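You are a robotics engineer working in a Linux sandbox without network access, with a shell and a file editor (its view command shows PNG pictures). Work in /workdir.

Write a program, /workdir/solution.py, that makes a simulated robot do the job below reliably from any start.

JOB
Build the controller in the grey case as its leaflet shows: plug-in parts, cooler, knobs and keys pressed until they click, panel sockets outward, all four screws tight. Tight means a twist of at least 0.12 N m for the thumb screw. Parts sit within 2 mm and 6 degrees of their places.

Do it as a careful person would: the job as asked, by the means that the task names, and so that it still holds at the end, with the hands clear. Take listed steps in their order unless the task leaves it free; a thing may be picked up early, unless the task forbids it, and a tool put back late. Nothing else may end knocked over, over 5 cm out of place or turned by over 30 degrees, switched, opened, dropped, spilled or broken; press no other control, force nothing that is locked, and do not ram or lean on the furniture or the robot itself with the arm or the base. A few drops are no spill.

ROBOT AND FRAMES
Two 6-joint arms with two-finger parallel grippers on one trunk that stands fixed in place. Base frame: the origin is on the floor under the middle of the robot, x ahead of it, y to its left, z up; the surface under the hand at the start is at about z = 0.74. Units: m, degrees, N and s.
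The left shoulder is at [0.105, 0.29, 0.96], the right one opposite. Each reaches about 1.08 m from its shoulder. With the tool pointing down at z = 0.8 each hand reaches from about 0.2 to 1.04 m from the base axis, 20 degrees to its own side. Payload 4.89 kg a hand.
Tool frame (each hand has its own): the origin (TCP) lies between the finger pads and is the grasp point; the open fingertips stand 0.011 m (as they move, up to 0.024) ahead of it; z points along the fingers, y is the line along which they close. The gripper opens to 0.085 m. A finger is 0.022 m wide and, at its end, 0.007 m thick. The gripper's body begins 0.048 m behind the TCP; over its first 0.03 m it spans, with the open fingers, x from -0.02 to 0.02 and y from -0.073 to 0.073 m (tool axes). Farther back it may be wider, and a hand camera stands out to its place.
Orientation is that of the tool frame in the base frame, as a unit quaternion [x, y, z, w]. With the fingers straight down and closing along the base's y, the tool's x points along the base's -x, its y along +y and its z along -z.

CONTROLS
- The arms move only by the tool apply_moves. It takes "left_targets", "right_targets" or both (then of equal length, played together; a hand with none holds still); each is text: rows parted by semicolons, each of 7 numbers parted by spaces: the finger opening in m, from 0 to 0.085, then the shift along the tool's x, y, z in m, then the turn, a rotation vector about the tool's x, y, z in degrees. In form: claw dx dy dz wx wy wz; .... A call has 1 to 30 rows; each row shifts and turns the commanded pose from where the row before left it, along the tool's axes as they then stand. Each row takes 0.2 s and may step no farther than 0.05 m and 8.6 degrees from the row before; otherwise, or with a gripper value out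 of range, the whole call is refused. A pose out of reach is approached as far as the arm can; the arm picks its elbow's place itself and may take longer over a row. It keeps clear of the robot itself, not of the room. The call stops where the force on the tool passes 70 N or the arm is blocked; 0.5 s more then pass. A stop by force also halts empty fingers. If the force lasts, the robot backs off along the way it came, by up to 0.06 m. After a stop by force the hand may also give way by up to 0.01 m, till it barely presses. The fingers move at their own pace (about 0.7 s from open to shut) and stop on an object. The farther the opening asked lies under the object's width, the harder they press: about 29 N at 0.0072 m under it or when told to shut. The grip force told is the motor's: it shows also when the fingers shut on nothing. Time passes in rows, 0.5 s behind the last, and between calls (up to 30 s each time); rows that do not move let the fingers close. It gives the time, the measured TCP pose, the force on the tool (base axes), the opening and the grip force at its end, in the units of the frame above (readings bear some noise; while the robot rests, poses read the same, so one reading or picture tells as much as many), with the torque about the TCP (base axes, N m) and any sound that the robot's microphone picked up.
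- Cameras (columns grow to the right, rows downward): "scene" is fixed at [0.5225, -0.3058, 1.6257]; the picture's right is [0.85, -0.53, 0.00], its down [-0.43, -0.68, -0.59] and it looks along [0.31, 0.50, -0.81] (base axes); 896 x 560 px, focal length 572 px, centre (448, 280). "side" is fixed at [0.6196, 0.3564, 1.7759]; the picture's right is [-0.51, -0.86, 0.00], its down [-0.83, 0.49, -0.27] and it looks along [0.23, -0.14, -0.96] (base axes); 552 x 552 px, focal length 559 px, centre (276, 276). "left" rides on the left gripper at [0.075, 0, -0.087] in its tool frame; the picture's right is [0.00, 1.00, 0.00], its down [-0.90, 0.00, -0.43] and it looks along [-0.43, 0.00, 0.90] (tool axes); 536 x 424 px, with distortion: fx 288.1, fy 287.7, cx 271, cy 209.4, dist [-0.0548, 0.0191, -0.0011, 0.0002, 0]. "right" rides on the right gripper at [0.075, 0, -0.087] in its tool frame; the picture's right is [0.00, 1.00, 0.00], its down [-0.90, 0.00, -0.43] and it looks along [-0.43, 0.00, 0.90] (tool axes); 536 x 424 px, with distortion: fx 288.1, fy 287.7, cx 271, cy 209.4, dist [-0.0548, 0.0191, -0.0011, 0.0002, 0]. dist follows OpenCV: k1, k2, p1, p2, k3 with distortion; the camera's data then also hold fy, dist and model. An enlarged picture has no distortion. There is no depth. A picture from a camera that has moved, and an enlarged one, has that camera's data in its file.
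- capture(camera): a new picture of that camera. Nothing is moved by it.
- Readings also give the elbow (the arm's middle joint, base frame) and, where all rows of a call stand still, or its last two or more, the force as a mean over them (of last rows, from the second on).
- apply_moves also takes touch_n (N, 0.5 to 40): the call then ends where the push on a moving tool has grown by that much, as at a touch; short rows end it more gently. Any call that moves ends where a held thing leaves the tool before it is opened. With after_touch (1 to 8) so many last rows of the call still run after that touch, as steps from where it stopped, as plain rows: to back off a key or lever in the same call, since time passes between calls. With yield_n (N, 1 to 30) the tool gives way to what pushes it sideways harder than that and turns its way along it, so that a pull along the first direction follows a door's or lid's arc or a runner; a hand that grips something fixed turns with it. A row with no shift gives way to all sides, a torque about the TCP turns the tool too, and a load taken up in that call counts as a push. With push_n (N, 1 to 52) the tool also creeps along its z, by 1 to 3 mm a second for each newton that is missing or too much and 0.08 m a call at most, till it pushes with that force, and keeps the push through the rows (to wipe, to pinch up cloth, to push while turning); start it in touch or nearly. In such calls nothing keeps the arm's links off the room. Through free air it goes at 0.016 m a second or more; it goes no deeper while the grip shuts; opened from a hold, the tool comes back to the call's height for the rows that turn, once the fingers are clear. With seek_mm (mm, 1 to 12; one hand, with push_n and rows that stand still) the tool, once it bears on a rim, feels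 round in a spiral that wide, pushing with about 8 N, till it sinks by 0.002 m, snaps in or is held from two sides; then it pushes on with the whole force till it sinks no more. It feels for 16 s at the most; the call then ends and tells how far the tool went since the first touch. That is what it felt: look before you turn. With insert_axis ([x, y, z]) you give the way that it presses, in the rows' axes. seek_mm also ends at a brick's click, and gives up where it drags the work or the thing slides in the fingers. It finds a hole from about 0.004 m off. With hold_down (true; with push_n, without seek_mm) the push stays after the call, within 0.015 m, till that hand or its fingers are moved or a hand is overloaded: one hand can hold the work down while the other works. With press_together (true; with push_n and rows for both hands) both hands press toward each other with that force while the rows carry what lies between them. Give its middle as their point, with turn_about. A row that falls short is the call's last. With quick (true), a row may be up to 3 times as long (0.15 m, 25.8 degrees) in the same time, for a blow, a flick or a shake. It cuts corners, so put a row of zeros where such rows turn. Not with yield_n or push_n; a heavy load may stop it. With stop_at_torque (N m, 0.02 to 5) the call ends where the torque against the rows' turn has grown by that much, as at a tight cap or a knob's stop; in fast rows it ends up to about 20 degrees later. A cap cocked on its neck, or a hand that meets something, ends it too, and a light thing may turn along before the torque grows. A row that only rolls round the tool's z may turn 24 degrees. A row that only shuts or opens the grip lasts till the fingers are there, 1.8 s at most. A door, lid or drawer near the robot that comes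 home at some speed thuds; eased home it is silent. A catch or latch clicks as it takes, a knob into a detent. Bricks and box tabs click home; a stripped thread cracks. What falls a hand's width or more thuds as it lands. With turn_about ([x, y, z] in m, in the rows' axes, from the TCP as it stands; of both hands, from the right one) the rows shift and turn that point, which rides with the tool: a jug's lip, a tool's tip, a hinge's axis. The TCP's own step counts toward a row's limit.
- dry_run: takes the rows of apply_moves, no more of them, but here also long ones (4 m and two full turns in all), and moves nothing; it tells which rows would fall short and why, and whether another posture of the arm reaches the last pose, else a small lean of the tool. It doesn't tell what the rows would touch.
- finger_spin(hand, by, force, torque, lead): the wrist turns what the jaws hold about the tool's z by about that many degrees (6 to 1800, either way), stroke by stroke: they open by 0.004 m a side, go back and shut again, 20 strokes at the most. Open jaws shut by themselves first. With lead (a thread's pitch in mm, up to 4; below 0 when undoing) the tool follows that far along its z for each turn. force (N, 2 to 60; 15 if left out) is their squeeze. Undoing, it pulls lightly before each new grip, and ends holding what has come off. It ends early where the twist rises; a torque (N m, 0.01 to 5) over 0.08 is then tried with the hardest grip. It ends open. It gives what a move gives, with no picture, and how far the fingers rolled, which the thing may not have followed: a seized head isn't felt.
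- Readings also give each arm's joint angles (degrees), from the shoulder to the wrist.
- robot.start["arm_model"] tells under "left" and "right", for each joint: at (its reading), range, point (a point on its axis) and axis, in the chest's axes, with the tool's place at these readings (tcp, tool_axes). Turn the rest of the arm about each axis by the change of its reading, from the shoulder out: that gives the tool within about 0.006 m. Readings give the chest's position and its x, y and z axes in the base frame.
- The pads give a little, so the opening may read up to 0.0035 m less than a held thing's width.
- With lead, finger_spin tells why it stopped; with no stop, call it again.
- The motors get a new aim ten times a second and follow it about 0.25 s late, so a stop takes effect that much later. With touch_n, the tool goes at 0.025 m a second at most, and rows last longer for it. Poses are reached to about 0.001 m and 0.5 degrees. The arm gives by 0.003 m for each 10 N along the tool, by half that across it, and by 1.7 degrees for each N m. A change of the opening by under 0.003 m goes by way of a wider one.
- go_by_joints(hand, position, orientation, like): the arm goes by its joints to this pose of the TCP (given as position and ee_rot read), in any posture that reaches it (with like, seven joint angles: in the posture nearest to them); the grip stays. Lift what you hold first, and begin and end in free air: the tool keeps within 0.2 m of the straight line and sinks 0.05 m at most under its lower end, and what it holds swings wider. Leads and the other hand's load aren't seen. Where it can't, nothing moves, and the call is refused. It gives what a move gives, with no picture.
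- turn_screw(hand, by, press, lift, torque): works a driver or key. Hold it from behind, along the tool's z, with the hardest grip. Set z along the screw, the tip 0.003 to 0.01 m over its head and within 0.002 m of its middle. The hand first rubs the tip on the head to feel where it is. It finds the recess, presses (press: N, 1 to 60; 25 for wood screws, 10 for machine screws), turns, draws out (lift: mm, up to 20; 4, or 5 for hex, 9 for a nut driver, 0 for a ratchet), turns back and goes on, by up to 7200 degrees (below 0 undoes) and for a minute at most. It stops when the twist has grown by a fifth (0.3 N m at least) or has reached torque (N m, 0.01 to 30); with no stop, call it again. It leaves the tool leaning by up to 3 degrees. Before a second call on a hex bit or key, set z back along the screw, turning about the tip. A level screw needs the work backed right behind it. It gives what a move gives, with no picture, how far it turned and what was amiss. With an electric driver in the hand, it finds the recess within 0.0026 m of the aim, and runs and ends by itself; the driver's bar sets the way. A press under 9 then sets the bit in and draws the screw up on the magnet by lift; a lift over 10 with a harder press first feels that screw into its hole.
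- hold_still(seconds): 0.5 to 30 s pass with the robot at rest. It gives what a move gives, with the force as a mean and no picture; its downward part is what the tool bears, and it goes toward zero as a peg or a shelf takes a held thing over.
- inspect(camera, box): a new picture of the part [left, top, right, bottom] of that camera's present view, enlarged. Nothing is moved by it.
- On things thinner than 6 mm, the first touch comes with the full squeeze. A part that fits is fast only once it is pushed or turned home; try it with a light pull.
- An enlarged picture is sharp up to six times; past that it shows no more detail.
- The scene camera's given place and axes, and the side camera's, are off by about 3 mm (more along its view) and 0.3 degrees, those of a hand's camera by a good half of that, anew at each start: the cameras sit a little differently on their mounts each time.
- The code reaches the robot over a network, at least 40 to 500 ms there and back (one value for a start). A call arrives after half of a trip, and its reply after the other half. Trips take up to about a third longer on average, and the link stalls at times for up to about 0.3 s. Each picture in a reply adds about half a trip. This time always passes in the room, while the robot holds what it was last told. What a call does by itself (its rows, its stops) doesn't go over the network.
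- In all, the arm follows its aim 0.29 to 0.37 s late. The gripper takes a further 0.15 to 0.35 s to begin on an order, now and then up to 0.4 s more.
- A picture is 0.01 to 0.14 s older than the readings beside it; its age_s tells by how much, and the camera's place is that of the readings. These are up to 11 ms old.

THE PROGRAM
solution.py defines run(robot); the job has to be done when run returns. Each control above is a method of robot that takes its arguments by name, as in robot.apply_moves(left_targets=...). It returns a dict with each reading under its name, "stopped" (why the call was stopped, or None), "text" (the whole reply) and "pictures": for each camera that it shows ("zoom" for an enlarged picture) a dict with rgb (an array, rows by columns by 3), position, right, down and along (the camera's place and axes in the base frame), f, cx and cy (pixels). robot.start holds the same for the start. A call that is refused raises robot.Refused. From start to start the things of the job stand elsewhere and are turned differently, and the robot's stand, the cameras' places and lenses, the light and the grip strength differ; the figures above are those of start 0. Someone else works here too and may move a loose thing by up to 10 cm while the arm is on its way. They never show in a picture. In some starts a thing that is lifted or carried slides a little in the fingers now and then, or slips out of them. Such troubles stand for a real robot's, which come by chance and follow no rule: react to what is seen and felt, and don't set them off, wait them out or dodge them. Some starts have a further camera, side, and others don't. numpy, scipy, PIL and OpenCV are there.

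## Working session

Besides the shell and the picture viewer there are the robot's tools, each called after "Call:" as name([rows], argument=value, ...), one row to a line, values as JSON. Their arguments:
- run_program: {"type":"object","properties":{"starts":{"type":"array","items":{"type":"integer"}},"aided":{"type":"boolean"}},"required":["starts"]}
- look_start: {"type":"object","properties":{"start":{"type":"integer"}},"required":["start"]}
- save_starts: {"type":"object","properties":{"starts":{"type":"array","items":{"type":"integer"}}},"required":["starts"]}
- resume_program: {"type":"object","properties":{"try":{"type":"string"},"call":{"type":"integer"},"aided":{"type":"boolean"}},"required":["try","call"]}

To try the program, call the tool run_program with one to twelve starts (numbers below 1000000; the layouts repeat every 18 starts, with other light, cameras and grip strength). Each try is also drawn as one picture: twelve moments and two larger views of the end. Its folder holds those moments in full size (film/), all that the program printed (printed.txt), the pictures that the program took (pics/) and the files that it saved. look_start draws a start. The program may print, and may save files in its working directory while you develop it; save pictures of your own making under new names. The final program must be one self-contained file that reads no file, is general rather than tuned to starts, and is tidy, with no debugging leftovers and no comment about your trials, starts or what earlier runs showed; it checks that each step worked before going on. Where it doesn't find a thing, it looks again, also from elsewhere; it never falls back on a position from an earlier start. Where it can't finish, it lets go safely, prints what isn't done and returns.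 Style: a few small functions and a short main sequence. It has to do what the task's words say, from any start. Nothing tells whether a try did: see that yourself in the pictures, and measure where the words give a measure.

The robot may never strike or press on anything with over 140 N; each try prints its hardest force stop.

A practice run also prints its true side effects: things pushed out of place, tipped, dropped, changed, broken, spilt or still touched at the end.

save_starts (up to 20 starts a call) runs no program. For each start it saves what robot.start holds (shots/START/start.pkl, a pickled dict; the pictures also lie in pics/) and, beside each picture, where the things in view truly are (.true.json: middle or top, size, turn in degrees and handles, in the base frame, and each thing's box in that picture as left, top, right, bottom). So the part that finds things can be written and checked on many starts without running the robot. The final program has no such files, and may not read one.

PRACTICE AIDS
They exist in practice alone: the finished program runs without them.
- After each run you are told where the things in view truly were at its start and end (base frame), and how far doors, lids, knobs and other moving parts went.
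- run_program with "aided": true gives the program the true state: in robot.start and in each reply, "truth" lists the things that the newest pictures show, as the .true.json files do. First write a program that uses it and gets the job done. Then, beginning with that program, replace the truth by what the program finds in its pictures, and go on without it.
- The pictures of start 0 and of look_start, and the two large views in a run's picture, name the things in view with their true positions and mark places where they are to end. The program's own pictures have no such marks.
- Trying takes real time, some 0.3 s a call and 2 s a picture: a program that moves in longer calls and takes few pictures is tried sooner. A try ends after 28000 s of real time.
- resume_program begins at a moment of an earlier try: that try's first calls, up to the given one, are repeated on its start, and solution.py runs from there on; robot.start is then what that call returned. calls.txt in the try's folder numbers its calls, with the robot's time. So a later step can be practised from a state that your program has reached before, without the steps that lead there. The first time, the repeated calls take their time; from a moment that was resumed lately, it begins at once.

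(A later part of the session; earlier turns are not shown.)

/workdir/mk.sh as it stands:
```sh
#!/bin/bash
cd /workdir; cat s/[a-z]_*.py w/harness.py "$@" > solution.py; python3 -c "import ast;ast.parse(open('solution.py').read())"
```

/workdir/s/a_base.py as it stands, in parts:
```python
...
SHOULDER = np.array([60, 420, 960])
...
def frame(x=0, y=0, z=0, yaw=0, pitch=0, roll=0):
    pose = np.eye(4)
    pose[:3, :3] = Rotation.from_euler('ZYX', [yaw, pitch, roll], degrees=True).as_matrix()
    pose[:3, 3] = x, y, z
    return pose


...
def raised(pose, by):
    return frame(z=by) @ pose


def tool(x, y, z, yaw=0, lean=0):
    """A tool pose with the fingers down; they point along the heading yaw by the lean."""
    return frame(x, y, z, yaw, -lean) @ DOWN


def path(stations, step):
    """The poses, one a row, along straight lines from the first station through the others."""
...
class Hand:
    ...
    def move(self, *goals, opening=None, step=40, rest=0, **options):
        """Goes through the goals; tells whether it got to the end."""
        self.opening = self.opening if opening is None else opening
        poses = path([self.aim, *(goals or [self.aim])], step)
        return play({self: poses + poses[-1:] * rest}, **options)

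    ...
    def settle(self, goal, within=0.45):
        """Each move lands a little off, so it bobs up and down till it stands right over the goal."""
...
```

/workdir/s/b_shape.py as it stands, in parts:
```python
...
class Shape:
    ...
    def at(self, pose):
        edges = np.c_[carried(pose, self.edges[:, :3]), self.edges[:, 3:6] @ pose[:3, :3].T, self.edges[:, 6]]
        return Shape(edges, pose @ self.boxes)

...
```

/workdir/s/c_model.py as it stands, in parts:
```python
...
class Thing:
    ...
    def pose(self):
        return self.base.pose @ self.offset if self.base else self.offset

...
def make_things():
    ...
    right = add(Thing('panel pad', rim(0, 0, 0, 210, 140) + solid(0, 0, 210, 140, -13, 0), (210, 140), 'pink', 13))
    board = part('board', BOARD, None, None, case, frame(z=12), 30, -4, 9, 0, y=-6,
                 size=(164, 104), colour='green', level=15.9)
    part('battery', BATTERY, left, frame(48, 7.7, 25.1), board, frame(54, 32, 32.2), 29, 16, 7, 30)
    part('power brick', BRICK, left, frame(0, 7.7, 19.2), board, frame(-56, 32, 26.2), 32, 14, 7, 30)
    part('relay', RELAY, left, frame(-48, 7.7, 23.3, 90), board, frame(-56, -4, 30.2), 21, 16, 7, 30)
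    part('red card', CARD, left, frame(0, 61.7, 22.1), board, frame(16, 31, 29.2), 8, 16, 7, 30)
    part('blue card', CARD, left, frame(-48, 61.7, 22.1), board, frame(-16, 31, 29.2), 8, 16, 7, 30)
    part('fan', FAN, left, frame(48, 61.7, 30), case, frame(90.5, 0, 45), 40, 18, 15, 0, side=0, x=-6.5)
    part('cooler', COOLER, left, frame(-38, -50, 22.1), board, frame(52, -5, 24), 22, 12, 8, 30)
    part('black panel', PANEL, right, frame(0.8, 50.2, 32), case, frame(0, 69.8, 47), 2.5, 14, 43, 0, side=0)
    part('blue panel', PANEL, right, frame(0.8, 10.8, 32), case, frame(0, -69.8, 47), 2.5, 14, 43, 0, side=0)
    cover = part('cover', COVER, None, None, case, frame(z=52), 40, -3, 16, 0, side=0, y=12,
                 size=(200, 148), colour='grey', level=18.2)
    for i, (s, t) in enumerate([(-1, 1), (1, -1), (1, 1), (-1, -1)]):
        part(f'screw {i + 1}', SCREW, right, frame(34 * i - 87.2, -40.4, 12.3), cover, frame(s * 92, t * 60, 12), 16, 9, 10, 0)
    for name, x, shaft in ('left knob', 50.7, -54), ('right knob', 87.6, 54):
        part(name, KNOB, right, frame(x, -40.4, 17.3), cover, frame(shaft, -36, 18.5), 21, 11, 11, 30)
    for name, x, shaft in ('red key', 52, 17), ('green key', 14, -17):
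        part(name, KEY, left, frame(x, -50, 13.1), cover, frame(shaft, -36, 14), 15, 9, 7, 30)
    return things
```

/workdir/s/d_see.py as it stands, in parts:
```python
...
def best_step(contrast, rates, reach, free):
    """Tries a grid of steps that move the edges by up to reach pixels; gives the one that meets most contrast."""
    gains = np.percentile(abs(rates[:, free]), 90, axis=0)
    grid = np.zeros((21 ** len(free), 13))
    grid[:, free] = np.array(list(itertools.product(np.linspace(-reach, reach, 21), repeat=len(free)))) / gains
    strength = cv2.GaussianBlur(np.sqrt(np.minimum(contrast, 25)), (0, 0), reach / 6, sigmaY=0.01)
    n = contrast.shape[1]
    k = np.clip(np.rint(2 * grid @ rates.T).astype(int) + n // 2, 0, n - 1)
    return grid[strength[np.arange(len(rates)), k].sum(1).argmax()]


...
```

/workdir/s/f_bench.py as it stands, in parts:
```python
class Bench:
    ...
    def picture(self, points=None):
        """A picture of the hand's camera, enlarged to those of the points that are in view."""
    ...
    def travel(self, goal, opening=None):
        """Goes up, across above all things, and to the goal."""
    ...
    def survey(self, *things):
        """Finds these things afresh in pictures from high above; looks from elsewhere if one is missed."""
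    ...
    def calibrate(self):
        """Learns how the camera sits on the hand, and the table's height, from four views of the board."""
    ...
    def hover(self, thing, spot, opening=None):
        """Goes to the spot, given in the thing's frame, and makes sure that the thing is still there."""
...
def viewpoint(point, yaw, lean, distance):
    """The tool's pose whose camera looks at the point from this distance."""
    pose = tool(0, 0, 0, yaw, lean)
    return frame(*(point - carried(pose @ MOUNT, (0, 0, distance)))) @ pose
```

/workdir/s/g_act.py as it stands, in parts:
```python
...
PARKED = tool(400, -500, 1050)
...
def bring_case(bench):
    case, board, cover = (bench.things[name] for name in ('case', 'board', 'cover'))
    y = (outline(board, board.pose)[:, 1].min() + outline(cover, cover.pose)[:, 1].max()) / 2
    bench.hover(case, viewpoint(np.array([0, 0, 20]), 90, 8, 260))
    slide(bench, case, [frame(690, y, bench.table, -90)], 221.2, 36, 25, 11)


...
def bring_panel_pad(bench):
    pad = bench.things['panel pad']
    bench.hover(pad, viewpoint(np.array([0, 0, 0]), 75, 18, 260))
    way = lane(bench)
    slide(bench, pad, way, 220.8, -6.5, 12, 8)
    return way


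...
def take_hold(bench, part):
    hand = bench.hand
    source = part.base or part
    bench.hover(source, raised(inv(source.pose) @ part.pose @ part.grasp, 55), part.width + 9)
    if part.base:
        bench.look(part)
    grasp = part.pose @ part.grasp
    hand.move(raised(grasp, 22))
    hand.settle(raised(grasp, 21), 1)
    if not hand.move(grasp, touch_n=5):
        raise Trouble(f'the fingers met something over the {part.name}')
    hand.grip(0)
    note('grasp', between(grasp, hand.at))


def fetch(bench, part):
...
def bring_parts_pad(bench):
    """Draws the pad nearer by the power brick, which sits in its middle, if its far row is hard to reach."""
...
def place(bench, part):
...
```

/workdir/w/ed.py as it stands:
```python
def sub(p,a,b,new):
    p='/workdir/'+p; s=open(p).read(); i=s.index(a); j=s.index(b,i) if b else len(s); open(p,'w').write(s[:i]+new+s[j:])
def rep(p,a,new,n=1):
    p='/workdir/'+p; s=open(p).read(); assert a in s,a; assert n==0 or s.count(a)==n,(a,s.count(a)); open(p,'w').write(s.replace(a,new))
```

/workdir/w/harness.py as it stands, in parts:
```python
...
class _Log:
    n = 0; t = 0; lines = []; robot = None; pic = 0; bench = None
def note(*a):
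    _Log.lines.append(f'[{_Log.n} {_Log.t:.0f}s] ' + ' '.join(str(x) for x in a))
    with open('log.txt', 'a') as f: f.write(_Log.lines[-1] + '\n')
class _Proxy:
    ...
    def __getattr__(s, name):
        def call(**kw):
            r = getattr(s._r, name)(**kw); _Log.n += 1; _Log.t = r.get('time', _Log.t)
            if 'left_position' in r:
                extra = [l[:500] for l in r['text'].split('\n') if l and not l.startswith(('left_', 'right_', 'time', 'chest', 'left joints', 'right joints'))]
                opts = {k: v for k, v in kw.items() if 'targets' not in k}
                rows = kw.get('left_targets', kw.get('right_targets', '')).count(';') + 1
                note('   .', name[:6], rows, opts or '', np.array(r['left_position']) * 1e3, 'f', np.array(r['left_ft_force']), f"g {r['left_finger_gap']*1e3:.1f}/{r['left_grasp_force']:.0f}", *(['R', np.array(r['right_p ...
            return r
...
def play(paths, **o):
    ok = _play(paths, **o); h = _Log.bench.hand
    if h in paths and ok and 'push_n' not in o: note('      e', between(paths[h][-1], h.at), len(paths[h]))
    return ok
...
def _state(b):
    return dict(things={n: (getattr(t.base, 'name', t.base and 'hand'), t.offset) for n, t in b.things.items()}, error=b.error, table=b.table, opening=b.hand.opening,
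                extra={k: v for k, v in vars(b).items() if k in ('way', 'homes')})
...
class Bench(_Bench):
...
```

```bash
cd /workdir && python3 - <<'E'
import sys; sys.path.insert(0,'w')
from ed import *
rep('s/c_model.py',"side=0, x=-6.5)","side=0, x=-8.3)")
rep('s/c_model.py',"frame(shaft, -36, 18.5), 21, 11, 11, 30)","frame(shaft, -36, 18.5), 21, 11, 11, 30, side=0)")
rep('s/g_act.py',"55), part.width + 9)","55), part.width + 7)")
rep('s/g_act.py',"hand.settle(raised(grasp, 21), 1)","hand.settle(raised(grasp, 21), 0.7)")
rep('s/d_see.py',"gains = np.percentile(abs(rates[:, free]), 90, axis=0)","gains = np.maximum(np.percentile(abs(rates[:, free]), 90, axis=0), 0.5)")
rep('w/harness.py',"_Log.t = r.get('time', _Log.t)","_Log.t = r.get('time', _Log.t); _Log.truth = r.get('truth') or _Log.truth")
rep('w/harness.py',"bench = None","bench = None; truth = None")
E
cat > w/t11.py <<'E'
import json as _json
TRUE={'board':'main board','battery':'backup battery','power brick':'power brick','relay':'plug-in relay','red card':'input card','blue card':'radio card','fan':'case fan','cooler':'processor cooler','black panel':'output panel','blue panel':'input panel','cover':'controller cover'}
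def _tname(n): return TRUE.get(n) or ('screw' if 'screw' in n else 'knob' if 'knob' in n else 'key')
def _things():
    t=_Log.truth
    return t['things'] if isinstance(t,dict) else t
def _overview(bench,tag):
    T=[]
    for y in sorted((425,125),key=lambda y:abs(y-bench.hand.at[1,3])):
        bench.travel(tool(790,y,bench.table+390,-90),85); bench.picture(); note('DATA over',tag,y); T+=_things()
    return T
def _reach(pose):
    d=pose@np.array([0,0,-242,1.]); v=d[:2]-SHOULDER[:2]; r=norm(v); lim=np.interp(d[2],[1027,1117,1200,1300],[920,903,885,850])
    return frame(*(v*min(0,lim/r-1)))@pose
def _closeups(bench,part,p):
    big=part.name in('board','cover') or 'panel' in part.name
    r=130 if big else 42
    for yaw,lean in((-90,-20),(-100,12),(0,15),(100,12),(160,-3)):
        try: bench.travel(_reach(viewpoint(p,yaw,lean,300 if big else 230)),85)
        except Trouble as e: note('TROUBLE',e); continue
        bench.picture(p+r*np.r_[np.eye(3),-np.eye(3)]); note('DATA close',part.name,'|',yaw)
def test(robot):
    bench=Bench(robot); things=bench.things; hand=bench.hand
    rng=np.random.default_rng(int(abs(robot.start['left_position'][0]*1e6+robot.start['right_position'][1]*1e7)))
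    bench.helper.move(PARKED)
    bench.survey(*[t for t in things.values() if t.base is None])
    bench.calibrate(); bring_case(bench)
    for part in [t for t in things.values() if isinstance(t,Part)]:
        try:
            if part.name=='power brick': bring_parts_pad(bench)
            if part.name=='black panel': bring_panel_pad(bench)
            T0=_overview(bench,'before '+part.name+' |')
            if part.name=='cover': bench.hover(part.host,viewpoint(np.array([0,0,40]),90,0,230))
            fetch(bench,part)
            drop=rng.random()<{'board':0,'cover':0.1,'screw 2':0.2,'screw 4':.2}.get(part.name,0.6)
            if drop:
                a=raised(hand.aim,bench.table+135-hand.aim[2,3]); b=part.host.pose@part.seat@inv(part.offset); b=raised(b,bench.table+135-b[2,3])
                P=path([hand.aim,a,b],40); k=int(rng.integers(0,max(2,len(P)-4)))
                if k: play({hand:P[:k]})
                hand.opening=min(85,part.width+14); play({hand:P[k:]+P[-1:]*3})
            else: place(bench,part); continue
        except Trouble as e:
            note('TROUBLE',e)
            if part.name=='board': raise
            if part.base is not hand: 
                hand.move(raised(hand.aim,50)); continue
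        part.base,part.offset=None,frame(0,0,0)
        T1=_overview(bench,'after '+part.name+' |')
        old=[np.array(t['centre']) for t in T0 if _tname(part.name) in t['name']]
        new=[t for t in T1 if _tname(part.name) in t['name']]
        if not new or not old: note('DATA lost',part.name); continue
        t=max(new,key=lambda t:min(norm(np.array(t['centre'])-o) for o in old))
        note('DATA truth',part.name,'|',_json.dumps(t))
        _pickle.dump(dict(_state(bench),T0=T0,T1=T1),open(f'drop{_Log.n:04d}.pkl','wb'))
        _closeups(bench,part,np.array(t['centre'])*1000)
E
./mk.sh w/t11.py
```

```text
(no output)
```

Call:
run_program(starts=[36,37,38,39,41,44,47,51], aided=true)

```text
start 36: the program ran to its end; ended at 903 s after 536 calls; force stops 1, the hardest at 72 N; side effects: none; picture: runs/020_start36/film.png
truly, at the start (base frame, m): controller case middle [0.807, 0.179, 0.764], turned -112.0 degrees; main board middle [0.671, 0.461, 0.78], turned -91.0 degrees; case fan middle [0.971, 0.426, 0.763], turned -70.0 degrees; input panel middle [0.905, -0.078, 0.764], turned -87.0 degrees; output panel middle [0.948, -0.076, 0.764], turned -87.0 degrees; controller cover middle [0.704, -0.098, 0.764], turned -79.0 degrees; plug-in relay middle [0.887, 0.498, 0.761], turned 20.0 degrees; power brick middle [0.903, 0.453, 0.759], turned -70.0 degrees; radio card middle [0.937, 0.516, 0.761], turned -70.0 degrees; input card middle [0.954, 0.471, 0.761], turned 110.0 degrees; backup battery middle [0.92, 0.408, 0.762], turned -70.0 degrees; processor cooler middle [0.836, 0.468, 0.764], turned -70.0 degrees; key cap middle [0.854, 0.419, 0.759], turned -70.0 degrees; key cap middle [0.867, 0.384, 0.759], turned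 -70.0 degrees; thumb screw middle [0.851, 0.006, 0.754], turned -87.0 degrees; thumb screw middle [0.853, -0.028, 0.754], turned -87.0 degrees
truly, at the end (base frame, m): controller case middle [0.693, 0.196, 0.764], turned -92.0 degrees; main board middle [0.692, 0.196, 0.777], turned -92.0 degrees; case fan middle [0.949, 0.426, 0.763], turned -69.0 degrees; input panel middle [0.905, -0.078, 0.764], turned -87.0 degrees; output panel middle [0.948, -0.076, 0.764], turned -87.0 degrees; controller cover middle [0.704, -0.098, 0.764], turned -79.0 degrees; plug-in relay middle [0.864, 0.496, 0.761], turned 21.0 degrees; power brick middle [0.881, 0.436, 0.763], turned -89.0 degrees; radio card middle [0.898, 0.527, 0.757], turned 22.0 degrees; input card middle [0.723, 0.179, 0.768], turned 89.0 degrees; backup battery middle [0.866, 0.335, 0.756], turned -90.0 degrees; processor cooler middle [0.814, 0.465, 0.764], turned -70.0 degrees; key cap middle [0.809, 0.405, 0.759], turned -40.0 degrees; key cap middle [0.869, 0.386, 0.759], turned -67.0 degrees; thumb screw middle [0.851, 0.006, 0.754], turned -87.0 degrees; thumb screw middle [0.853, -0.028, 0.754], turned -87.0 degrees

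start 37: the program ran to its end; ended at 1083 s after 634 calls; force stops 0; side effects: none; picture: runs/020_start37/film.png
truly, at the start (base frame, m): controller case middle [0.808, 0.203, 0.764], turned -74.0 degrees; main board middle [0.701, 0.454, 0.78], turned -101.0 degrees; case fan middle [0.973, 0.428, 0.763], turned -70.0 degrees; input panel middle [0.889, -0.043, 0.764], turned -91.0 degrees; output panel middle [0.933, -0.043, 0.764], turned -91.0 degrees; controller cover middle [0.687, -0.07, 0.764], turned -79.0 degrees; plug-in relay middle [0.889, 0.5, 0.761], turned 20.0 degrees; power brick middle [0.906, 0.455, 0.759], turned -70.0 degrees; radio card middle [0.94, 0.518, 0.761], turned -70.0 degrees; input card middle [0.956, 0.473, 0.761], turned 110.0 degrees; backup battery middle [0.922, 0.41, 0.762], turned -70.0 degrees; processor cooler middle [0.838, 0.47, 0.764], turned -70.0 degrees; key cap middle [0.856, 0.422, 0.759], turned -70.0 degrees; key cap middle [0.869, 0.386, 0.759], turned -70.0 degrees; thumb screw middle [0.841, 0.045, 0.754], turned -91.0 degrees; thumb screw middle [0.841, 0.011, 0.754], turned -91.0 degrees
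truly, at the end (base frame, m): controller case middle [0.699, 0.201, 0.764], turned -92.0 degrees; main board middle [0.699, 0.201, 0.777], turned -92.0 degrees; case fan middle [0.949, 0.429, 0.763], turned -70.0 degrees; input panel middle [0.889, -0.043, 0.764], turned -91.0 degrees; output panel middle [0.933, -0.043, 0.764], turned -91.0 degrees; controller cover middle [0.687, -0.07, 0.764], turned -79.0 degrees; plug-in relay middle [0.865, 0.499, 0.761], turned 20.0 degrees; power brick middle [0.733, 0.256, 0.766], turned -93.0 degrees; radio card middle [0.77, 0.365, 0.744], turned -12.0 degrees; input card middle [0.932, 0.474, 0.761], turned 110.0 degrees; backup battery middle [0.911, 0.31, 0.755], turned 103.0 degrees; processor cooler middle [0.815, 0.47, 0.764], turned -70.0 degrees; key cap middle [0.848, 0.386, 0.759], turned -23.0 degrees; key cap middle [0.856, 0.373, 0.759], turned -69.0 degrees; thumb screw middle [0.841, 0.045, 0.754], turned -91.0 degrees; thumb screw middle [0.841, 0.011, 0.754], turned -91.0 degrees

start 38: the program ran to its end; ended at 748 s after 497 calls; force stops 5, the hardest at 85 N; side effects: none; picture: runs/020_start38/film.png
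truly, at the start (base frame, m): controller case middle [0.861, 0.184, 0.764], turned -97.0 degrees; main board middle [0.677, 0.459, 0.78], turned -66.0 degrees; case fan middle [0.928, 0.363, 0.763], turned -105.0 degrees; input panel middle [0.916, -0.084, 0.764], turned -88.0 degrees; output panel middle [0.959, -0.082, 0.764], turned -88.0 degrees; controller cover middle [0.723, -0.086, 0.764], turned -85.0 degrees; plug-in relay middle [0.9, 0.469, 0.761], turned -15.0 degrees; power brick middle [0.888, 0.423, 0.759], turned -105.0 degrees; radio card middle [0.952, 0.456, 0.761], turned -105.0 degrees; input card middle [0.94, 0.409, 0.761], turned 75.0 degrees; backup battery middle [0.876, 0.376, 0.762], turned -105.0 degrees; processor cooler middle [0.842, 0.474, 0.764], turned -105.0 degrees; key cap middle [0.828, 0.424, 0.759], turned -105.0 degrees; key cap middle [0.819, 0.387, 0.759], turned -105.0 degrees; thumb screw middle [0.864, 0.001, 0.754], turned -88.0 degrees; thumb screw middle [0.865, -0.033, 0.754], turned -88.0 degrees
truly, at the end (base frame, m): controller case middle [0.691, 0.19, 0.764], turned -90.0 degrees; main board middle [0.691, 0.19, 0.777], turned -90.0 degrees; case fan middle [0.922, 0.363, 0.763], turned -105.0 degrees; input panel middle [0.916, -0.084, 0.764], turned -88.0 degrees; output panel middle [0.959, -0.082, 0.764], turned -88.0 degrees; controller cover middle [0.723, -0.086, 0.764], turned -85.0 degrees; plug-in relay middle [0.688, 0.246, 0.769], turned -90.0 degrees; power brick middle [0.723, 0.246, 0.766], turned -91.0 degrees; radio card middle [0.947, 0.456, 0.761], turned -105.0 degrees; input card middle [0.842, 0.279, 0.748], turned -107.0 degrees; backup battery middle [0.843, 0.25, 0.747],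 turned -174.0 degrees; processor cooler middle [0.836, 0.475, 0.764], turned -105.0 degrees; key cap middle [0.823, 0.425, 0.759], turned -105.0 degrees; key cap middle [0.814, 0.388, 0.759], turned -105.0 degrees; thumb screw middle [0.864, 0.001, 0.754], turned -88.0 degrees; thumb screw middle [0.865, -0.033, 0.754], turned -88.0 degrees

start 39: the program ran to its end; ended at 795 s after 510 calls; force stops 2, the hardest at 70 N; side effects: none; picture: runs/020_start39/film.png
truly, at the start (base frame, m): controller case middle [0.824, 0.205, 0.764], turned -89.0 degrees; main board middle [0.683, 0.474, 0.78], turned -86.0 degrees; case fan middle [0.956, 0.444, 0.763], turned -67.0 degrees; input panel middle [0.93, -0.032, 0.764], turned -99.0 degrees; output panel middle [0.973, -0.039, 0.764], turned -99.0 degrees; controller cover middle [0.722, -0.057, 0.764], turned -78.0 degrees; plug-in relay middle [0.869, 0.511, 0.761], turned 23.0 degrees; power brick middle [0.887, 0.467, 0.759], turned -67.0 degrees; radio card middle [0.918, 0.532, 0.761], turned -67.0 degrees; input card middle [0.937, 0.488, 0.761], turned 113.0 degrees; backup battery middle [0.906, 0.423, 0.762], turned -67.0 degrees; processor cooler middle [0.819, 0.479, 0.764], turned -67.0 degrees; key cap middle [0.84, 0.431, 0.759], turned -67.0 degrees; key cap middle [0.854, 0.396, 0.759], turned -67.0 degrees; thumb screw middle [0.895, 0.061, 0.754], turned -99.0 degrees; thumb screw middle [0.89, 0.028, 0.754], turned -99.0 degrees
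truly, at the end (base frame, m): controller case middle [0.691, 0.221, 0.764], turned -90.0 degrees; main board middle [0.691, 0.22, 0.777], turned -90.0 degrees; case fan middle [0.692, 0.13, 0.766], turned -90.0 degrees; input panel middle [0.93, -0.032, 0.764], turned -99.0 degrees; output panel middle [0.973, -0.039, 0.764], turned -99.0 degrees; controller cover middle [0.722, -0.057, 0.764], turned -78.0 degrees; plug-in relay middle [0.862, 0.51, 0.761], turned 23.0 degrees; power brick middle [0.816, 0.386, 0.765], turned -81.0 degrees; radio card middle [0.911, 0.531, 0.761], turned -67.0 degrees; input card middle [0.85, 0.351, 0.748], turned 113.0 degrees; backup battery middle [0.895, 0.346, 0.747], turned -46.0 degrees; processor cooler middle [0.768, 0.425, 0.751], turned -114.0 degrees; key cap middle [0.832, 0.43, 0.759], turned -67.0 degrees; key cap middle [0.845, 0.4, 0.759], turned -67.0 degrees; thumb screw middle [0.895, 0.061, 0.754], turned -99.0 degrees; thumb screw middle [0.89, 0.028, 0.754], turned -99.0 degrees

start 41: the program ran to its end; ended at 1174 s after 598 calls; force stops 0; side effects: none; picture: runs/020_start41/film.png
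truly, at the start (base frame, m): controller case middle [0.892, 0.187, 0.764], turned -105.0 degrees; main board middle [0.707, 0.425, 0.78], turned -81.0 degrees; case fan middle [0.941, 0.401, 0.763], turned -96.0 degrees; input panel middle [0.883, -0.095, 0.764], turned -87.0 degrees; output panel middle [0.927, -0.093, 0.764], turned -87.0 degrees; controller cover middle [0.688, -0.105, 0.764], turned -96.0 degrees; plug-in relay middle [0.897, 0.502, 0.761], turned -6.0 degrees; power brick middle [0.892, 0.454, 0.759], turned -96.0 degrees; radio card middle [0.951, 0.496, 0.761], turned -96.0 degrees; input card middle [0.946, 0.448, 0.761], turned 84.0 degrees; backup battery middle [0.888, 0.406, 0.762], turned -96.0 degrees; processor cooler middle [0.839, 0.498, 0.764], turned -96.0 degrees; key cap middle [0.833, 0.446, 0.759], turned -96.0 degrees; key cap middle [0.829, 0.408, 0.759], turned -96.0 degrees; thumb screw middle [0.829, -0.011, 0.754], turned -87.0 degrees; thumb screw middle [0.831, -0.045, 0.754], turned -87.0 degrees
truly, at the end (base frame, m): controller case middle [0.692, 0.171, 0.764], turned -90.0 degrees; main board middle [0.692, 0.171, 0.777], turned -90.0 degrees; case fan middle [0.937, 0.403, 0.763], turned -95.0 degrees; input panel middle [0.883, -0.095, 0.764], turned -87.0 degrees; output panel middle [0.927, -0.093, 0.764], turned -87.0 degrees; controller cover middle [0.688, -0.105, 0.764], turned -96.0 degrees; plug-in relay middle [0.892, 0.503, 0.761], turned -3.0 degrees; power brick middle [0.724, 0.227, 0.766], turned -90.0 degrees; radio card middle [0.945, 0.498, 0.761], turned -95.0 degrees; input card middle [0.941, 0.45, 0.761], turned 85.0 degrees; backup battery middle [0.942, 0.352, 0.747], turned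 -28.0 degrees; processor cooler middle [0.833, 0.498, 0.764], turned -96.0 degrees; key cap middle [0.828, 0.447, 0.759], turned -95.0 degrees; key cap middle [0.825, 0.409, 0.759], turned -95.0 degrees; thumb screw middle [0.829, -0.011, 0.754], turned -87.0 degrees; thumb screw middle [0.831, -0.045, 0.754], turned -87.0 degrees

start 44: the program ran to its end; ended at 1031 s after 654 calls; force stops 2, the hardest at 83 N; side effects: none; picture: runs/020_start44/film.png
truly, at the start (base frame, m): controller case middle [0.839, 0.214, 0.764], turned -82.0 degrees; main board middle [0.664, 0.397, 0.78], turned -92.0 degrees; case fan middle [0.939, 0.389, 0.763], turned -115.0 degrees; input panel middle [0.903, -0.093, 0.764], turned -92.0 degrees; output panel middle [0.946, -0.095, 0.764], turned -92.0 degrees; controller cover middle [0.71, -0.108, 0.764], turned -96.0 degrees; plug-in relay middle [0.93, 0.498, 0.761], turned -25.0 degrees; power brick middle [0.91, 0.455, 0.759], turned -115.0 degrees; radio card middle [0.979, 0.476, 0.761], turned -115.0 degrees; input card middle [0.959, 0.432, 0.761], turned 65.0 degrees; backup battery middle [0.89, 0.411, 0.762], turned -115.0 degrees; processor cooler middle [0.873, 0.513, 0.764], turned -115.0 degrees; key cap middle [0.852, 0.466, 0.759], turned -115.0 degrees; key cap middle [0.836, 0.432, 0.759], turned -115.0 degrees; thumb screw middle [0.857, -0.004, 0.754], turned -92.0 degrees; thumb screw middle [0.856, -0.038, 0.754], turned -92.0 degrees
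truly, at the end (base frame, m): controller case middle [0.686, 0.159, 0.764], turned -89.0 degrees; main board middle [0.686, 0.159, 0.777], turned -89.0 degrees; case fan middle [0.907, 0.389, 0.763], turned -114.0 degrees; input panel middle [0.903, -0.093, 0.764], turned -92.0 degrees; output panel middle [0.946, -0.095, 0.764], turned -92.0 degrees; controller cover middle [0.71, -0.108, 0.764], turned -96.0 degrees; plug-in relay middle [0.79, 0.357, 0.748], turned -39.0 degrees; power brick middle [0.718, 0.215, 0.766], turned -89.0 degrees; radio card middle [0.946, 0.476, 0.761], turned -114.0 degrees; input card middle [0.926, 0.432, 0.761], turned 66.0 degrees; backup battery middle [0.719, 0.106, 0.77], turned -89.0 degrees; processor cooler middle [0.841, 0.513, 0.764], turned -116.0 degrees; key cap middle [0.819, 0.466, 0.759], turned -114.0 degrees; key cap middle [0.804, 0.431, 0.759], turned -114.0 degrees; thumb screw middle [0.857, -0.004, 0.754], turned -92.0 degrees; thumb screw middle [0.856, -0.038, 0.754], turned -92.0 degrees

start 47: the program ran to its end; ended at 1496 s after 622 calls; force stops 2, the hardest at 70 N; side effects: none; picture: runs/020_start47/film.png
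truly, at the start (base frame, m): controller case middle [0.879, 0.149, 0.764], turned -90.0 degrees; main board middle [0.668, 0.423, 0.78], turned -82.0 degrees; case fan middle [0.959, 0.383, 0.763], turned -66.0 degrees; input panel middle [0.902, -0.076, 0.764], turned -91.0 degrees; output panel middle [0.945, -0.076, 0.764], turned -91.0 degrees; controller cover middle [0.678, -0.042, 0.764], turned -79.0 degrees; plug-in relay middle [0.871, 0.449, 0.761], turned 24.0 degrees; power brick middle [0.89, 0.405, 0.759], turned -66.0 degrees; radio card middle [0.92, 0.471, 0.761], turned -66.0 degrees; input card middle [0.939, 0.427, 0.761], turned 114.0 degrees; backup battery middle [0.909, 0.361, 0.762], turned -66.0 degrees; processor cooler middle [0.821, 0.416, 0.764], turned -66.0 degrees; key cap middle [0.842, 0.369, 0.759], turned -66.0 degrees; key cap middle [0.858, 0.334, 0.759], turned -66.0 degrees; thumb screw middle [0.854, 0.012, 0.754], turned -91.0 degrees; thumb screw middle [0.853, -0.022, 0.754], turned -91.0 degrees
truly, at the end (base frame, m): controller case middle [0.691, 0.202, 0.764], turned -90.0 degrees; main board middle [0.691, 0.203, 0.777], turned -90.0 degrees; case fan middle [0.948, 0.383, 0.763], turned -66.0 degrees; input panel middle [0.774, 0.194, 0.761], turned -90.0 degrees; output panel middle [0.763, 0.203, 0.767], turned -90.0 degrees; controller cover middle [0.681, -0.05, 0.764], turned -78.0 degrees; plug-in relay middle [0.86, 0.448, 0.761], turned 24.0 degrees; power brick middle [0.809, 0.271, 0.75], turned -90.0 degrees; radio card middle [0.908, 0.471, 0.761], turned -66.0 degrees; input card middle [0.928, 0.427, 0.761], turned 114.0 degrees; backup battery middle [0.723, 0.149, 0.77], turned -90.0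 degrees; processor cooler middle [0.686, 0.151, 0.766], turned -90.0 degrees; key cap middle [0.751, 0.189, 0.752], turned 59.0 degrees; key cap middle [0.93, 0.295, 0.747], turned 5.0 degrees; thumb screw middle [0.821, 0.237, 0.754], turned -90.0 degrees; thumb screw middle [0.641, -0.153, 0.759], turned -87.0 degrees

start 51: the program ran to its end; ended at 1008 s after 653 calls; force stops 2, the hardest at 70 N; side effects: none; picture: runs/020_start51/film.png
truly, at the start (base frame, m): controller case middle [0.817, 0.199, 0.764], turned -96.0 degrees; main board middle [0.644, 0.376, 0.78], turned -88.0 degrees; case fan middle [0.969, 0.428, 0.763], turned -66.0 degrees; input panel middle [0.917, -0.081, 0.764], turned -75.0 degrees; output panel middle [0.959, -0.069, 0.764], turned -75.0 degrees; controller cover middle [0.699, -0.046, 0.764], turned -97.0 degrees; plug-in relay middle [0.88, 0.493, 0.761], turned 24.0 degrees; power brick middle [0.9, 0.449, 0.759], turned -66.0 degrees; radio card middle [0.93, 0.515, 0.761], turned -66.0 degrees; input card middle [0.949, 0.471, 0.761], turned 114.0 degrees; backup battery middle [0.92, 0.405, 0.762], turned -66.0 degrees; processor cooler middle [0.832, 0.46, 0.764], turned -66.0 degrees; key cap middle [0.853, 0.412, 0.759], turned -66.0 degrees; key cap middle [0.869, 0.378, 0.759], turned -66.0 degrees; thumb screw middle [0.847, -0.009, 0.754], turned -75.0 degrees; thumb screw middle [0.856, -0.042, 0.754], turned -75.0 degrees
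truly, at the end (base frame, m): controller case middle [0.696, 0.175, 0.764], turned -89.0 degrees; main board middle [0.691, 0.174, 0.782], turned -93.0 degrees; case fan middle [0.95, 0.427, 0.763], turned -65.0 degrees; input panel middle [0.755, 0.165, 0.787], turned -94.0 degrees; output panel middle [0.769, 0.177, 0.767], turned -89.0 degrees; controller cover middle [0.701, -0.068, 0.764], turned -96.0 degrees; plug-in relay middle [0.86, 0.491, 0.761], turned 25.0 degrees; power brick middle [0.876, 0.441, 0.765], turned -66.0 degrees; radio card middle [0.909, 0.514, 0.761], turned -65.0 degrees; input card middle [0.706, 0.45, 0.744], turned 16.0 degrees; backup battery middle [0.789, 0.273, 0.747], turned -66.0 degrees; processor cooler middle [0.812, 0.458, 0.764], turned -65.0 degrees; key cap middle [0.775, 0.254, 0.797], turned -75.0 degrees; key cap middle [0.888, 0.353, 0.747], turned 13.0 degrees; thumb screw middle [0.819, 0.239, 0.754], turned -89.0 degrees; thumb screw middle [0.82, 0.205, 0.754], turned -89.0 degrees
```

```bash
cd /workdir; mkdir -p w/keep/020; for s in 36 37 38 39 41 44 47 51; do cp -r runs/020_start$s w/keep/020/$s; echo "--- $s"; grep -h 'TROUBLE\|DATA truth\|DATA lost\|real \|stopped in row.*\(force\|left the\)' runs/020_start$s/log.txt | grep -v 'touch_n\|seek_mm' | sed -E 's/"(box|foot_top_z|size)": \[[^]]*\],?//g; s/"name": "[^"]*", //; s/ +/ /g; s/; the commanded.*//' | cut -c1-170; done; df -h /workdir | tail -1
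```

```text
--- 36
[78 129s] DATA truth battery | {"centre": [0.865, 0.337, 0.755], "yaw": -75.0, "tilt": 0, }
[123 194s] DATA truth power brick | {"centre": [0.881, 0.436, 0.763], "yaw": -89.0, "tilt": 90, }
[138 217s] . apply_ 22 [861.2 368.5 776.6] f [ 2.2 -0.7 2.6] g 31.8/0 stops so far: 1, the hardest at 72 N stopped in row 17 (left hand): the force on the tool passed its
[138 217s] TROUBLE the arm was stopped on its way
[189 291s] DATA truth blue card | {"centre": [0.898, 0.527, 0.757], "yaw": 22.0, "tilt": 90, }
[223 342s] TROUBLE the parts pad is not to be seen
[248 384s] TROUBLE the parts pad is not to be seen
[269 422s] TROUBLE the panel pad is not to be seen
[294 466s] TROUBLE the panel pad is not to be seen
[335 536s] TROUBLE the case is not where it was seen
[360 584s] TROUBLE the panel pad is not to be seen
[385 630s] TROUBLE the panel pad is not to be seen
[410 677s] TROUBLE the panel pad is not to be seen
[435 721s] TROUBLE the panel pad is not to be seen
[460 766s] TROUBLE the panel pad is not to be seen
[485 812s] TROUBLE the panel pad is not to be seen
[510 856s] TROUBLE the parts pad is not to be seen
[535 900s] TROUBLE the parts pad is not to be seen
[536 903s] real 1671
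--- 37
[74 131s] DATA truth battery | {"centre": [0.911, 0.31, 0.755], "yaw": 103.0, "tilt": 180, }
[156 248s] DATA truth relay | {"centre": [0.866, 0.499, 0.761], "yaw": 20.0, "tilt": 0, }
[198 320s] TROUBLE the parts pad is not to be seen
[245 391s] DATA truth blue card | {"centre": [0.77, 0.365, 0.744], "yaw": -12.0, "tilt": 90, }
[301 485s] TROUBLE the parts pad is not where it was seen
[348 566s] TROUBLE the parts pad is not where it was seen
[369 603s] TROUBLE the panel pad is not to be seen
[394 649s] TROUBLE the panel pad is not to be seen
[419 696s] TROUBLE the case is not to be seen
[444 742s] TROUBLE the panel pad is not to be seen
[469 788s] TROUBLE the panel pad is not to be seen
[494 832s] TROUBLE the panel pad is not to be seen
[519 877s] TROUBLE the panel pad is not to be seen
[544 922s] TROUBLE the panel pad is not to be seen
[569 969s] TROUBLE the panel pad is not to be seen
[594 1012s] TROUBLE the parts pad is not to be seen
[633 1081s] TROUBLE the parts pad is not to be seen
[634 1083s] real 1875
--- 38
[77 124s] DATA truth battery | {"centre": [0.843, 0.251, 0.747], "yaw": -174.0, "tilt": 90, }
[184 272s] DATA truth red card | {"centre": [0.842, 0.279, 0.748], "yaw": -107.0, "tilt": 115, }
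[225 314s] DATA truth blue card | {"centre": [0.947, 0.456, 0.761], "yaw": -105.0, "tilt": 0, }
[226 317s] . apply_ 9 [949. 129. 753.4] f [-2.2 -0.1 4.7] g 86.2/1 stops so far: 1, the hardest at 85 N stopped in row 9 (left hand): the force on the tool passed its lim
[226 317s] TROUBLE the arm was stopped on its way
[247 333s] . apply_ 21 [1023.8 373.6 763.4] f [0. 0.6 1. ] g 49.6/0 stops so far: 2, the hardest at 85 N stopped in row 11 (left hand): the force on the tool passed its l
[247 333s] TROUBLE the arm was stopped on its way
[267 363s] . apply_ 18 [614.4 559.5 763.3] f [-2.5 -0.4 6.8] g 31.2/0 stops so far: 3, the hardest at 85 N stopped in row 12 (left hand): the force on the tool passed its
[267 363s] TROUBLE the arm was stopped on its way
[288 392s] TROUBLE the panel pad is not to be seen
[313 432s] TROUBLE the panel pad is not to be seen
[338 475s] TROUBLE the case is not to be seen
[363 517s] TROUBLE the panel pad is not to be seen
[388 560s] TROUBLE the panel pad is not to be seen
[413 604s] TROUBLE the panel pad is not to be seen
[438 647s] TROUBLE the panel pad is not to be seen
[463 690s] TROUBLE the panel pad is not to be seen
[488 732s] TROUBLE the panel pad is not to be seen
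[494 744s] . apply_ 12 [590.1 583.4 634.3] f [-1.2 0.6 0.2] g 22.1/0 stops so far: 4, the hardest at 85 N stopped in row 11 (left hand): the force on the tool passed its 
[494 744s] TROUBLE the arm was stopped on its way
[496 746s] . apply_ 19 [578. 583.3 701.8] f [-0.4 -1.3 0.3] g 45.4/2 stops so far: 5, the hardest at 85 N stopped in row 3 (left hand): the force on the tool passed its l
[496 746s] TROUBLE the arm was stopped on its way
[497 748s] real 1411
--- 39
[71 124s] DATA truth battery | {"centre": [0.895, 0.346, 0.747], "yaw": -46.0, "tilt": 90, }
[112 185s] DATA truth power brick | {"centre": [0.816, 0.386, 0.765], "yaw": -81.0, "tilt": 0, }
[127 208s] . apply_ 22 [833.7 330.7 763.5] f [ 1.2 -1.5 2.3] g 29.7/0 stops so far: 1, the hardest at 70 N stopped in row 18 (left hand): the force on the tool passed its
[127 208s] TROUBLE the arm was stopped on its way
[152 244s] DATA truth red card | {"centre": [0.85, 0.351, 0.748], "yaw": 113.0, "tilt": 79, }
[193 296s] TROUBLE the fingers met something over the blue card
[244 365s] DATA truth cooler | {"centre": [0.768, 0.425, 0.751], "yaw": -114.0, "tilt": 0, }
[274 410s] TROUBLE the panel pad is not to be seen
[282 424s] . apply_ 17 [674.9 621.9 713.4] f [0.1 5.3 0.8] g 7.9/0 stops so far: 2, the hardest at 70 N stopped in row 10 (left hand): the force on the tool passed its li
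[282 424s] TROUBLE the arm was stopped on its way
[309 464s] TROUBLE the cover is not to be seen
[334 505s] TROUBLE the panel pad is not to be seen
[359 545s] TROUBLE the panel pad is not to be seen
[384 586s] TROUBLE the panel pad is not to be seen
[409 628s] TROUBLE the panel pad is not to be seen
[434 670s] TROUBLE the panel pad is not to be seen
[459 712s] TROUBLE the panel pad is not to be seen
[484 751s] TROUBLE the parts pad is not to be seen
[509 792s] TROUBLE the parts pad is not to be seen
[510 795s] real 1448
--- 41
[77 149s] DATA truth battery | {"centre": [0.942, 0.352, 0.747], "yaw": -28.0, "tilt": 90, }
[147 274s] DATA truth relay | {"centre": [0.892, 0.503, 0.761], "yaw": -3.0, "tilt": 0, }
[203 377s] TROUBLE the parts pad is not where it was seen
[244 459s] TROUBLE the parts pad is not where it was seen
[285 541s] TROUBLE the parts pad is not where it was seen
[314 600s] TROUBLE the parts pad is not where it was seen
[335 643s] TROUBLE the panel pad is not to be seen
[360 694s] TROUBLE the panel pad is not to be seen
[389 749s] TROUBLE the case is not where it was seen
[414 799s] TROUBLE the panel pad is not to be seen
[439 850s] TROUBLE the panel pad is not to be seen
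[464 900s] TROUBLE the panel pad is not to be seen
[489 952s] TROUBLE the panel pad is not to be seen
[514 1002s] TROUBLE the panel pad is not to be seen
[539 1054s] TROUBLE the panel pad is not to be seen
[568 1112s] TROUBLE the parts pad is not where it was seen
[597 1170s] TROUBLE the parts pad is not where it was seen
[598 1174s] real 1824
--- 44
[173 262s] DATA truth relay | {"centre": [0.79, 0.357, 0.748], "yaw": -39.0, "tilt": 90, }
[247 374s] TROUBLE the parts pad is not where it was seen
[312 481s] TROUBLE the parts pad is not where it was seen
[377 591s] TROUBLE the parts pad is not where it was seen
[383 603s] . apply_ 14 [570.6 402.6 731.4] f [-2.7 -0.3 -0.1] g 28.8/1 stops so far: 1, the hardest at 71 N stopped in row 14 (left hand): the force on the tool passed it
[383 603s] TROUBLE the arm was stopped on its way
[404 633s] TROUBLE the panel pad is not to be seen
[429 676s] TROUBLE the panel pad is not to be seen
[437 690s] . apply_ 11 [612.6 661.4 665.8] f [ 1. 3.8 -2.6] g 73.7/0 stops so far: 2, the hardest at 83 N stopped in row 3 (left hand): the force on the tool passed its l
[437 690s] TROUBLE the arm was stopped on its way
[462 722s] TROUBLE the panel pad is not to be seen
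[487 760s] TROUBLE the panel pad is not to be seen
[520 814s] TROUBLE the panel pad is not to be seen
[545 855s] TROUBLE the panel pad is not to be seen
[570 897s] TROUBLE the panel pad is not to be seen
[595 938s] TROUBLE the panel pad is not to be seen
[624 984s] TROUBLE the parts pad is not where it was seen
[653 1028s] TROUBLE the parts pad is not where it was seen
[654 1031s] real 1790
--- 47
[118 233s] DATA truth power brick | {"centre": [0.803, 0.208, 0.75], "yaw": -73.0, "tilt": 90, }
[156 313s] TROUBLE the parts pad is not where it was seen
[181 359s] TROUBLE the parts pad is not to be seen
[206 407s] TROUBLE the parts pad is not to be seen
[228 458s] . apply_ 11 [886.6 -11.5 776.8] f [-0.7 0.9 3.9] g 47.4/0 stops so far: 1, the hardest at 70 N stopped in row 11 (left hand): the force on the tool passed its 
[228 458s] TROUBLE the arm was stopped on its way
[327 650s] DATA truth blue panel | {"centre": [0.774, 0.194, 0.761], "yaw": -90.0, "tilt": 166, }
[352 695s] . apply_ 12 [907.9 154.9 775.9] f [-1.8 -0.5 1.9] g 51.7/1 stops so far: 2, the hardest at 70 N stopped in row 12 (left hand): the force on the tool passed its
[352 695s] TROUBLE the arm was stopped on its way
[365 720s] TROUBLE the fingers met something over the screw 1
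[416 1128s] DATA truth screw 3 | {"centre": [0.821, 0.237, 0.754], "yaw": -90.0, "tilt": 0, }
[542 1350s] DATA lost right knob
[558 1377s] . apply_ 16 [771.2 174.8 874.8] f [ 0.5 -0.3 0.2] g 0.0/28 stops so far: 2, the hardest at 70 N stopped in row 9 (left hand): the held thing left the tool
[558 1377s] TROUBLE the arm was stopped on its way
[562 1385s] DATA truth red key | {"centre": [0.93, 0.295, 0.747], "yaw": 5.0, "tilt": 90, }
[612 1474s] DATA truth green key | {"centre": [0.751, 0.189, 0.752], "yaw": 59.0, "tilt": 180, }
[622 1496s] real 2516
--- 51
[77 142s] DATA truth battery | {"centre": [0.796, 0.21, 0.747], "yaw": -67.0, "tilt": 90, }
[127 215s] DATA truth power brick | {"centre": [0.876, 0.441, 0.765], "yaw": -66.0, "tilt": 0, }
[142 239s] . apply_ 22 [850.5 375.9 776.4] f [-0.3 0.6 5.6] g 28.3/0 stops so far: 1, the hardest at 70 N stopped in row 17 (left hand): the force on the tool passed its 
[142 239s] TROUBLE the arm was stopped on its way
[180 299s] TROUBLE the case is not to be seen
[184 308s] DATA truth red card | {"centre": [0.706, 0.45, 0.744], "yaw": 16.0, "tilt": 90, }
[234 381s] TROUBLE the parts pad is not where it was seen
[263 431s] TROUBLE the parts pad is not where it was seen
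[295 476s] TROUBLE the fingers met something over the cooler
[361 579s] DATA truth blue panel | {"centre": [0.755, 0.165, 0.787], "yaw": -93.0, "tilt": 90, }
[401 640s] TROUBLE the cover is not where it was seen
[430 691s] TROUBLE the panel pad is not where it was seen
[436 704s] . apply_ 14 [597.2 151. 764.6] f [ 0.2 -1.1 0.2] g 22.8/0 stops so far: 2, the hardest at 70 N stopped in row 14 (left hand): the force on the tool passed its 
[436 704s] TROUBLE the arm was stopped on its way
[469 746s] DATA truth screw 3 | {"centre": [0.819, 0.239, 0.754], "yaw": -89.0, "tilt": 0, }
[586 906s] DATA lost right knob
[643 992s] DATA truth green key | {"centre": [0.775, 0.254, 0.797], "yaw": -75.0, "tilt": 0, }
[653 1008s] real 1740
/dev/vda        252G  4.6G   77G   6% /
```

```bash
cd /workdir && W=420 w/lg 020_start36 119 140 | grep -v 'DATA truth'; echo; W=420 w/lg 020_start38 214 228 | grep -v 'DATA truth'
```

```text
[119 188s] . 10 [726.7 251.4 875.1] f [0.3 -0.1 -0.2] g 45.5/0
[119 188s] e [-2.13 -0.4 -0.15 0.23 -0.02 -0.21] 10
[120 191s] . 13 [790.2 124.3 1131.6] f [0.8 -0.8 0.4] g 85.4/0
[120 191s] e [-0.7 0.2 -1.65 -0.16 -0. -0.49] 13
[121 191s] DATA over after power brick | 125
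[122 194s] . 9 [791. 423.6 1130.9] f [0. 0.2 0.4] g 85.4/0
[122 194s] e [-1.4 1. -0.95 -0.16 -0. -0.49] 9
[123 194s] DATA over after power brick | 425
[124 196s] . 8 [882.9 421.5 885. ] f [0.1 -0.9 0.2] g 85.4/0
[124 196s] e [4.15 1.9 1.02 0.15 -0.21 -0.38] 8
[125 196s] DATA close power brick | -90
[126 199s] . 6 [889.4 485. 877.4] f [0.1 -0.5 -0.6] g 85.4/0
[126 199s] e [0.9 -0.24 -1.62 -0.15 0.19 -0.11] 6
[127 199s] DATA close power brick | -100
[128 202s] . 14 [826.9 436.1 873.6] f [0. 0.1 0.9] g 85.4/0
[128 202s] e [-0.31 0.1 -0.21 -0.04 -0.17 -0.34] 14
[129 202s] DATA close power brick | 0
[130 206s] . 14 [887.9 389. 876.4] f [-0.1 -0.2 -0.2] g 85.4/0
[130 206s] e [-1.08 1.37 -0.17 0.04 -0.05 -0.36] 14
[131 206s] DATA close power brick | 100
[132 209s] . 9 [897.7 429.6 885.5] f [-0.9 0. -0.3] g 85.4/0
[132 209s] e [0.32 0.3 -0.78 0.15 -0.23 -0.3 ] 9
[133 209s] DATA close power brick | 160
[134 210s] . 15 [871.5 428.7 942.7] f [-0.2 0.3 0. ] g 85.4/0 left hand out of reach, approached as far as the arm can: row 4 (row 4: joint 6 at its end (1 is at the shoulder); short by 0.013 m and 6.0 degrees)
[134 210s] e [3.7 81.5 187.25 -2.58 1.51 84.37] 15
[135 210s] DATA over before relay | 425
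[136 213s] . 9 [573.3 401.6 930. ] f [0.9 -0.2 -0.3] g 85.4/0
[136 213s] e [276.6 -216.7 199.95 -2.66 1.6 84.48] 9
[137 213s] DATA over before relay | 125
[137 213s] == fetch relay
[138 217s] . 22 [861.2 368.5 776.6] f [2.2 -0.7 2.6] g 31.8/0 stops so far: 1, the hardest at 72 N stopped in row 17 (left hand): the force on the tool passed its limit at 72 N (the readings are from after the stop); the commanded pose is now the measured one
[138 217s] TROUBLE the arm was stopped on its way
[139 218s] . 2 [857.1 369.1 825.3] f [0.3 0.7 0.5] g 27.4/0 stops so far: 1, the hardest at 72 N
[139 218s] e [1.04 4.02 1.28 0.67 0.03 -0.09] 2
[140 224s] . 23 [786.6 425.5 1127.7] f [-0.1 -0.4 0.4] g 85.1/0 stops so far: 1, the hardest at 72 N
[140 224s] e [0.5 -3.4 2.25 -0.32 0. -0.08] 23

[214 304s] . 8 [966.5 248.2 869.7] f [-1.1 -0.3 -0.5] g 15.1/0 left hand out of reach, approached as far as the arm can: row 1 (row 1: joint 6 at its end (1 is at the shoulder); short by 0.01 m and 7.0 degrees)
[214 304s] e [-71.42 -195.37 -66.29 -4.05 -1.72 171.66] 8
[215 305s] . 8 [966.4 248.2 869.6] f [-0.2 0.5 -0.4] g 15.1/0 left hand out of reach, approached as far as the arm can: row 1 (row 1: joint 6 at its end (1 is at the shoulder); short by 0.009 m and 7.0 degrees)
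[215 305s] e [-71.32 -195.39 -64.79 -4.05 -1.72 171.66] 8
[216 306s] . 8 [967.9 249.1 869.4] f [0.8 0.3 0. ] g 15.1/0 left hand out of reach, approached as far as the arm can: row 1 (row 1: joint 6 at its end (1 is at the shoulder); short by 0.009 m and 7.0 degrees)
[216 306s] e [-72.53 -194.13 -65.99 -4.67 -2.5 171.52] 8
[217 307s] . 8 {'touch_n': 5} [967.9 249.1 869.2] f [0.1 1.1 0.5] g 15.1/0 left hand out of reach, approached as far as the arm can: row 1 (row 1: joint 6 at its end (1 is at the shoulder); short by 0.01 m and 7.0 degrees)
[217 307s] e [-72.53 -194.13 -86.09 -4.5 -2.52 171.52] 8
[218 308s] . 1 [968.1 250. 869. ] f [-0.1 0.3 1.2] g 0.1/20
[218 308s] e [-72.49 -193.21 -85.89 -4.49 -2.52 170.95] 1
[218 308s] grasp [-72.49 -193.21 -85.89 -4.49 -2.52 170.95]
[219 308s] fit in_hand [0.24 0.9 0. -0. -0. -0. ] 0.21 
[220 310s] . 4 [967.4 249.6 883.7] f [-0.7 -1.2 -0.4] g 0.1/20
[220 310s] e [-71.92 -193.78 -85.59 -4.66 -2.49 170.95] 4
[221 312s] . 13 [964.1 250.9 902.9] f [-0.3 0.4 -0.4] g 21.7/0 left hand out of reach, approached as far as the arm can: row 1 (row 1: joint 3, 6 at its end (1 is at the shoulder); short by 0.02 m and 0.0 degrees)
[221 312s] e [-168.65 46.12 -21.14 0.54 3.33 -173.92] 13
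[222 313s] . 13 [961.8 263. 933.9] f [-0.1 -0.1 0. ] g 85.3/0 left hand out of reach, approached as far as the arm can: row 2 (row 2: joint 3 at its end (1 is at the shoulder); short by 0.012 m and 4.0 degrees)
[222 313s] e [138. 171.8 195.47 -4.43 1.79 107.44] 13
[223 313s] DATA over after blue card | 125
[224 314s] . 9 [962.6 262.5 933.5] f [0.1 -1.2 0.3] g 85.3/0 left hand out of reach, approached as far as the arm can: row 1 (row 1: joint 3 at its end (1 is at the shoulder); short by 0.037 m and 0.0 degrees)
[224 314s] e [-162.5 172.6 195.87 -4.43 1.98 107.44] 9
[225 314s] DATA over after blue card | 425
[226 317s] . 9 [949. 129. 753.4] f [-2.2 -0.1 4.7] g 86.2/1 stops so far: 1, the hardest at 85 N stopped in row 9 (left hand): the force on the tool passed its limit at 85 N (the readings are from after the stop); the commanded pose is now the measured one
[226 317s] TROUBLE the arm was stopped on its way
[227 319s] . 18 [949.1 150.8 873.5] f [0.9 0.3 0.3] g 85.1/0 left hand out of reach, approached as far as the arm can: row 5 (row 5: joint 6 at its end (1 is at the shoulder); short by 0.008 m and 4.0 degrees) stops so far: 1, the hardest at 85 N
[227 319s] e [-337.97 64.32 72.35 -8.2 26.03 93.74] 18
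[228 319s] DATA close blue card | -100
```

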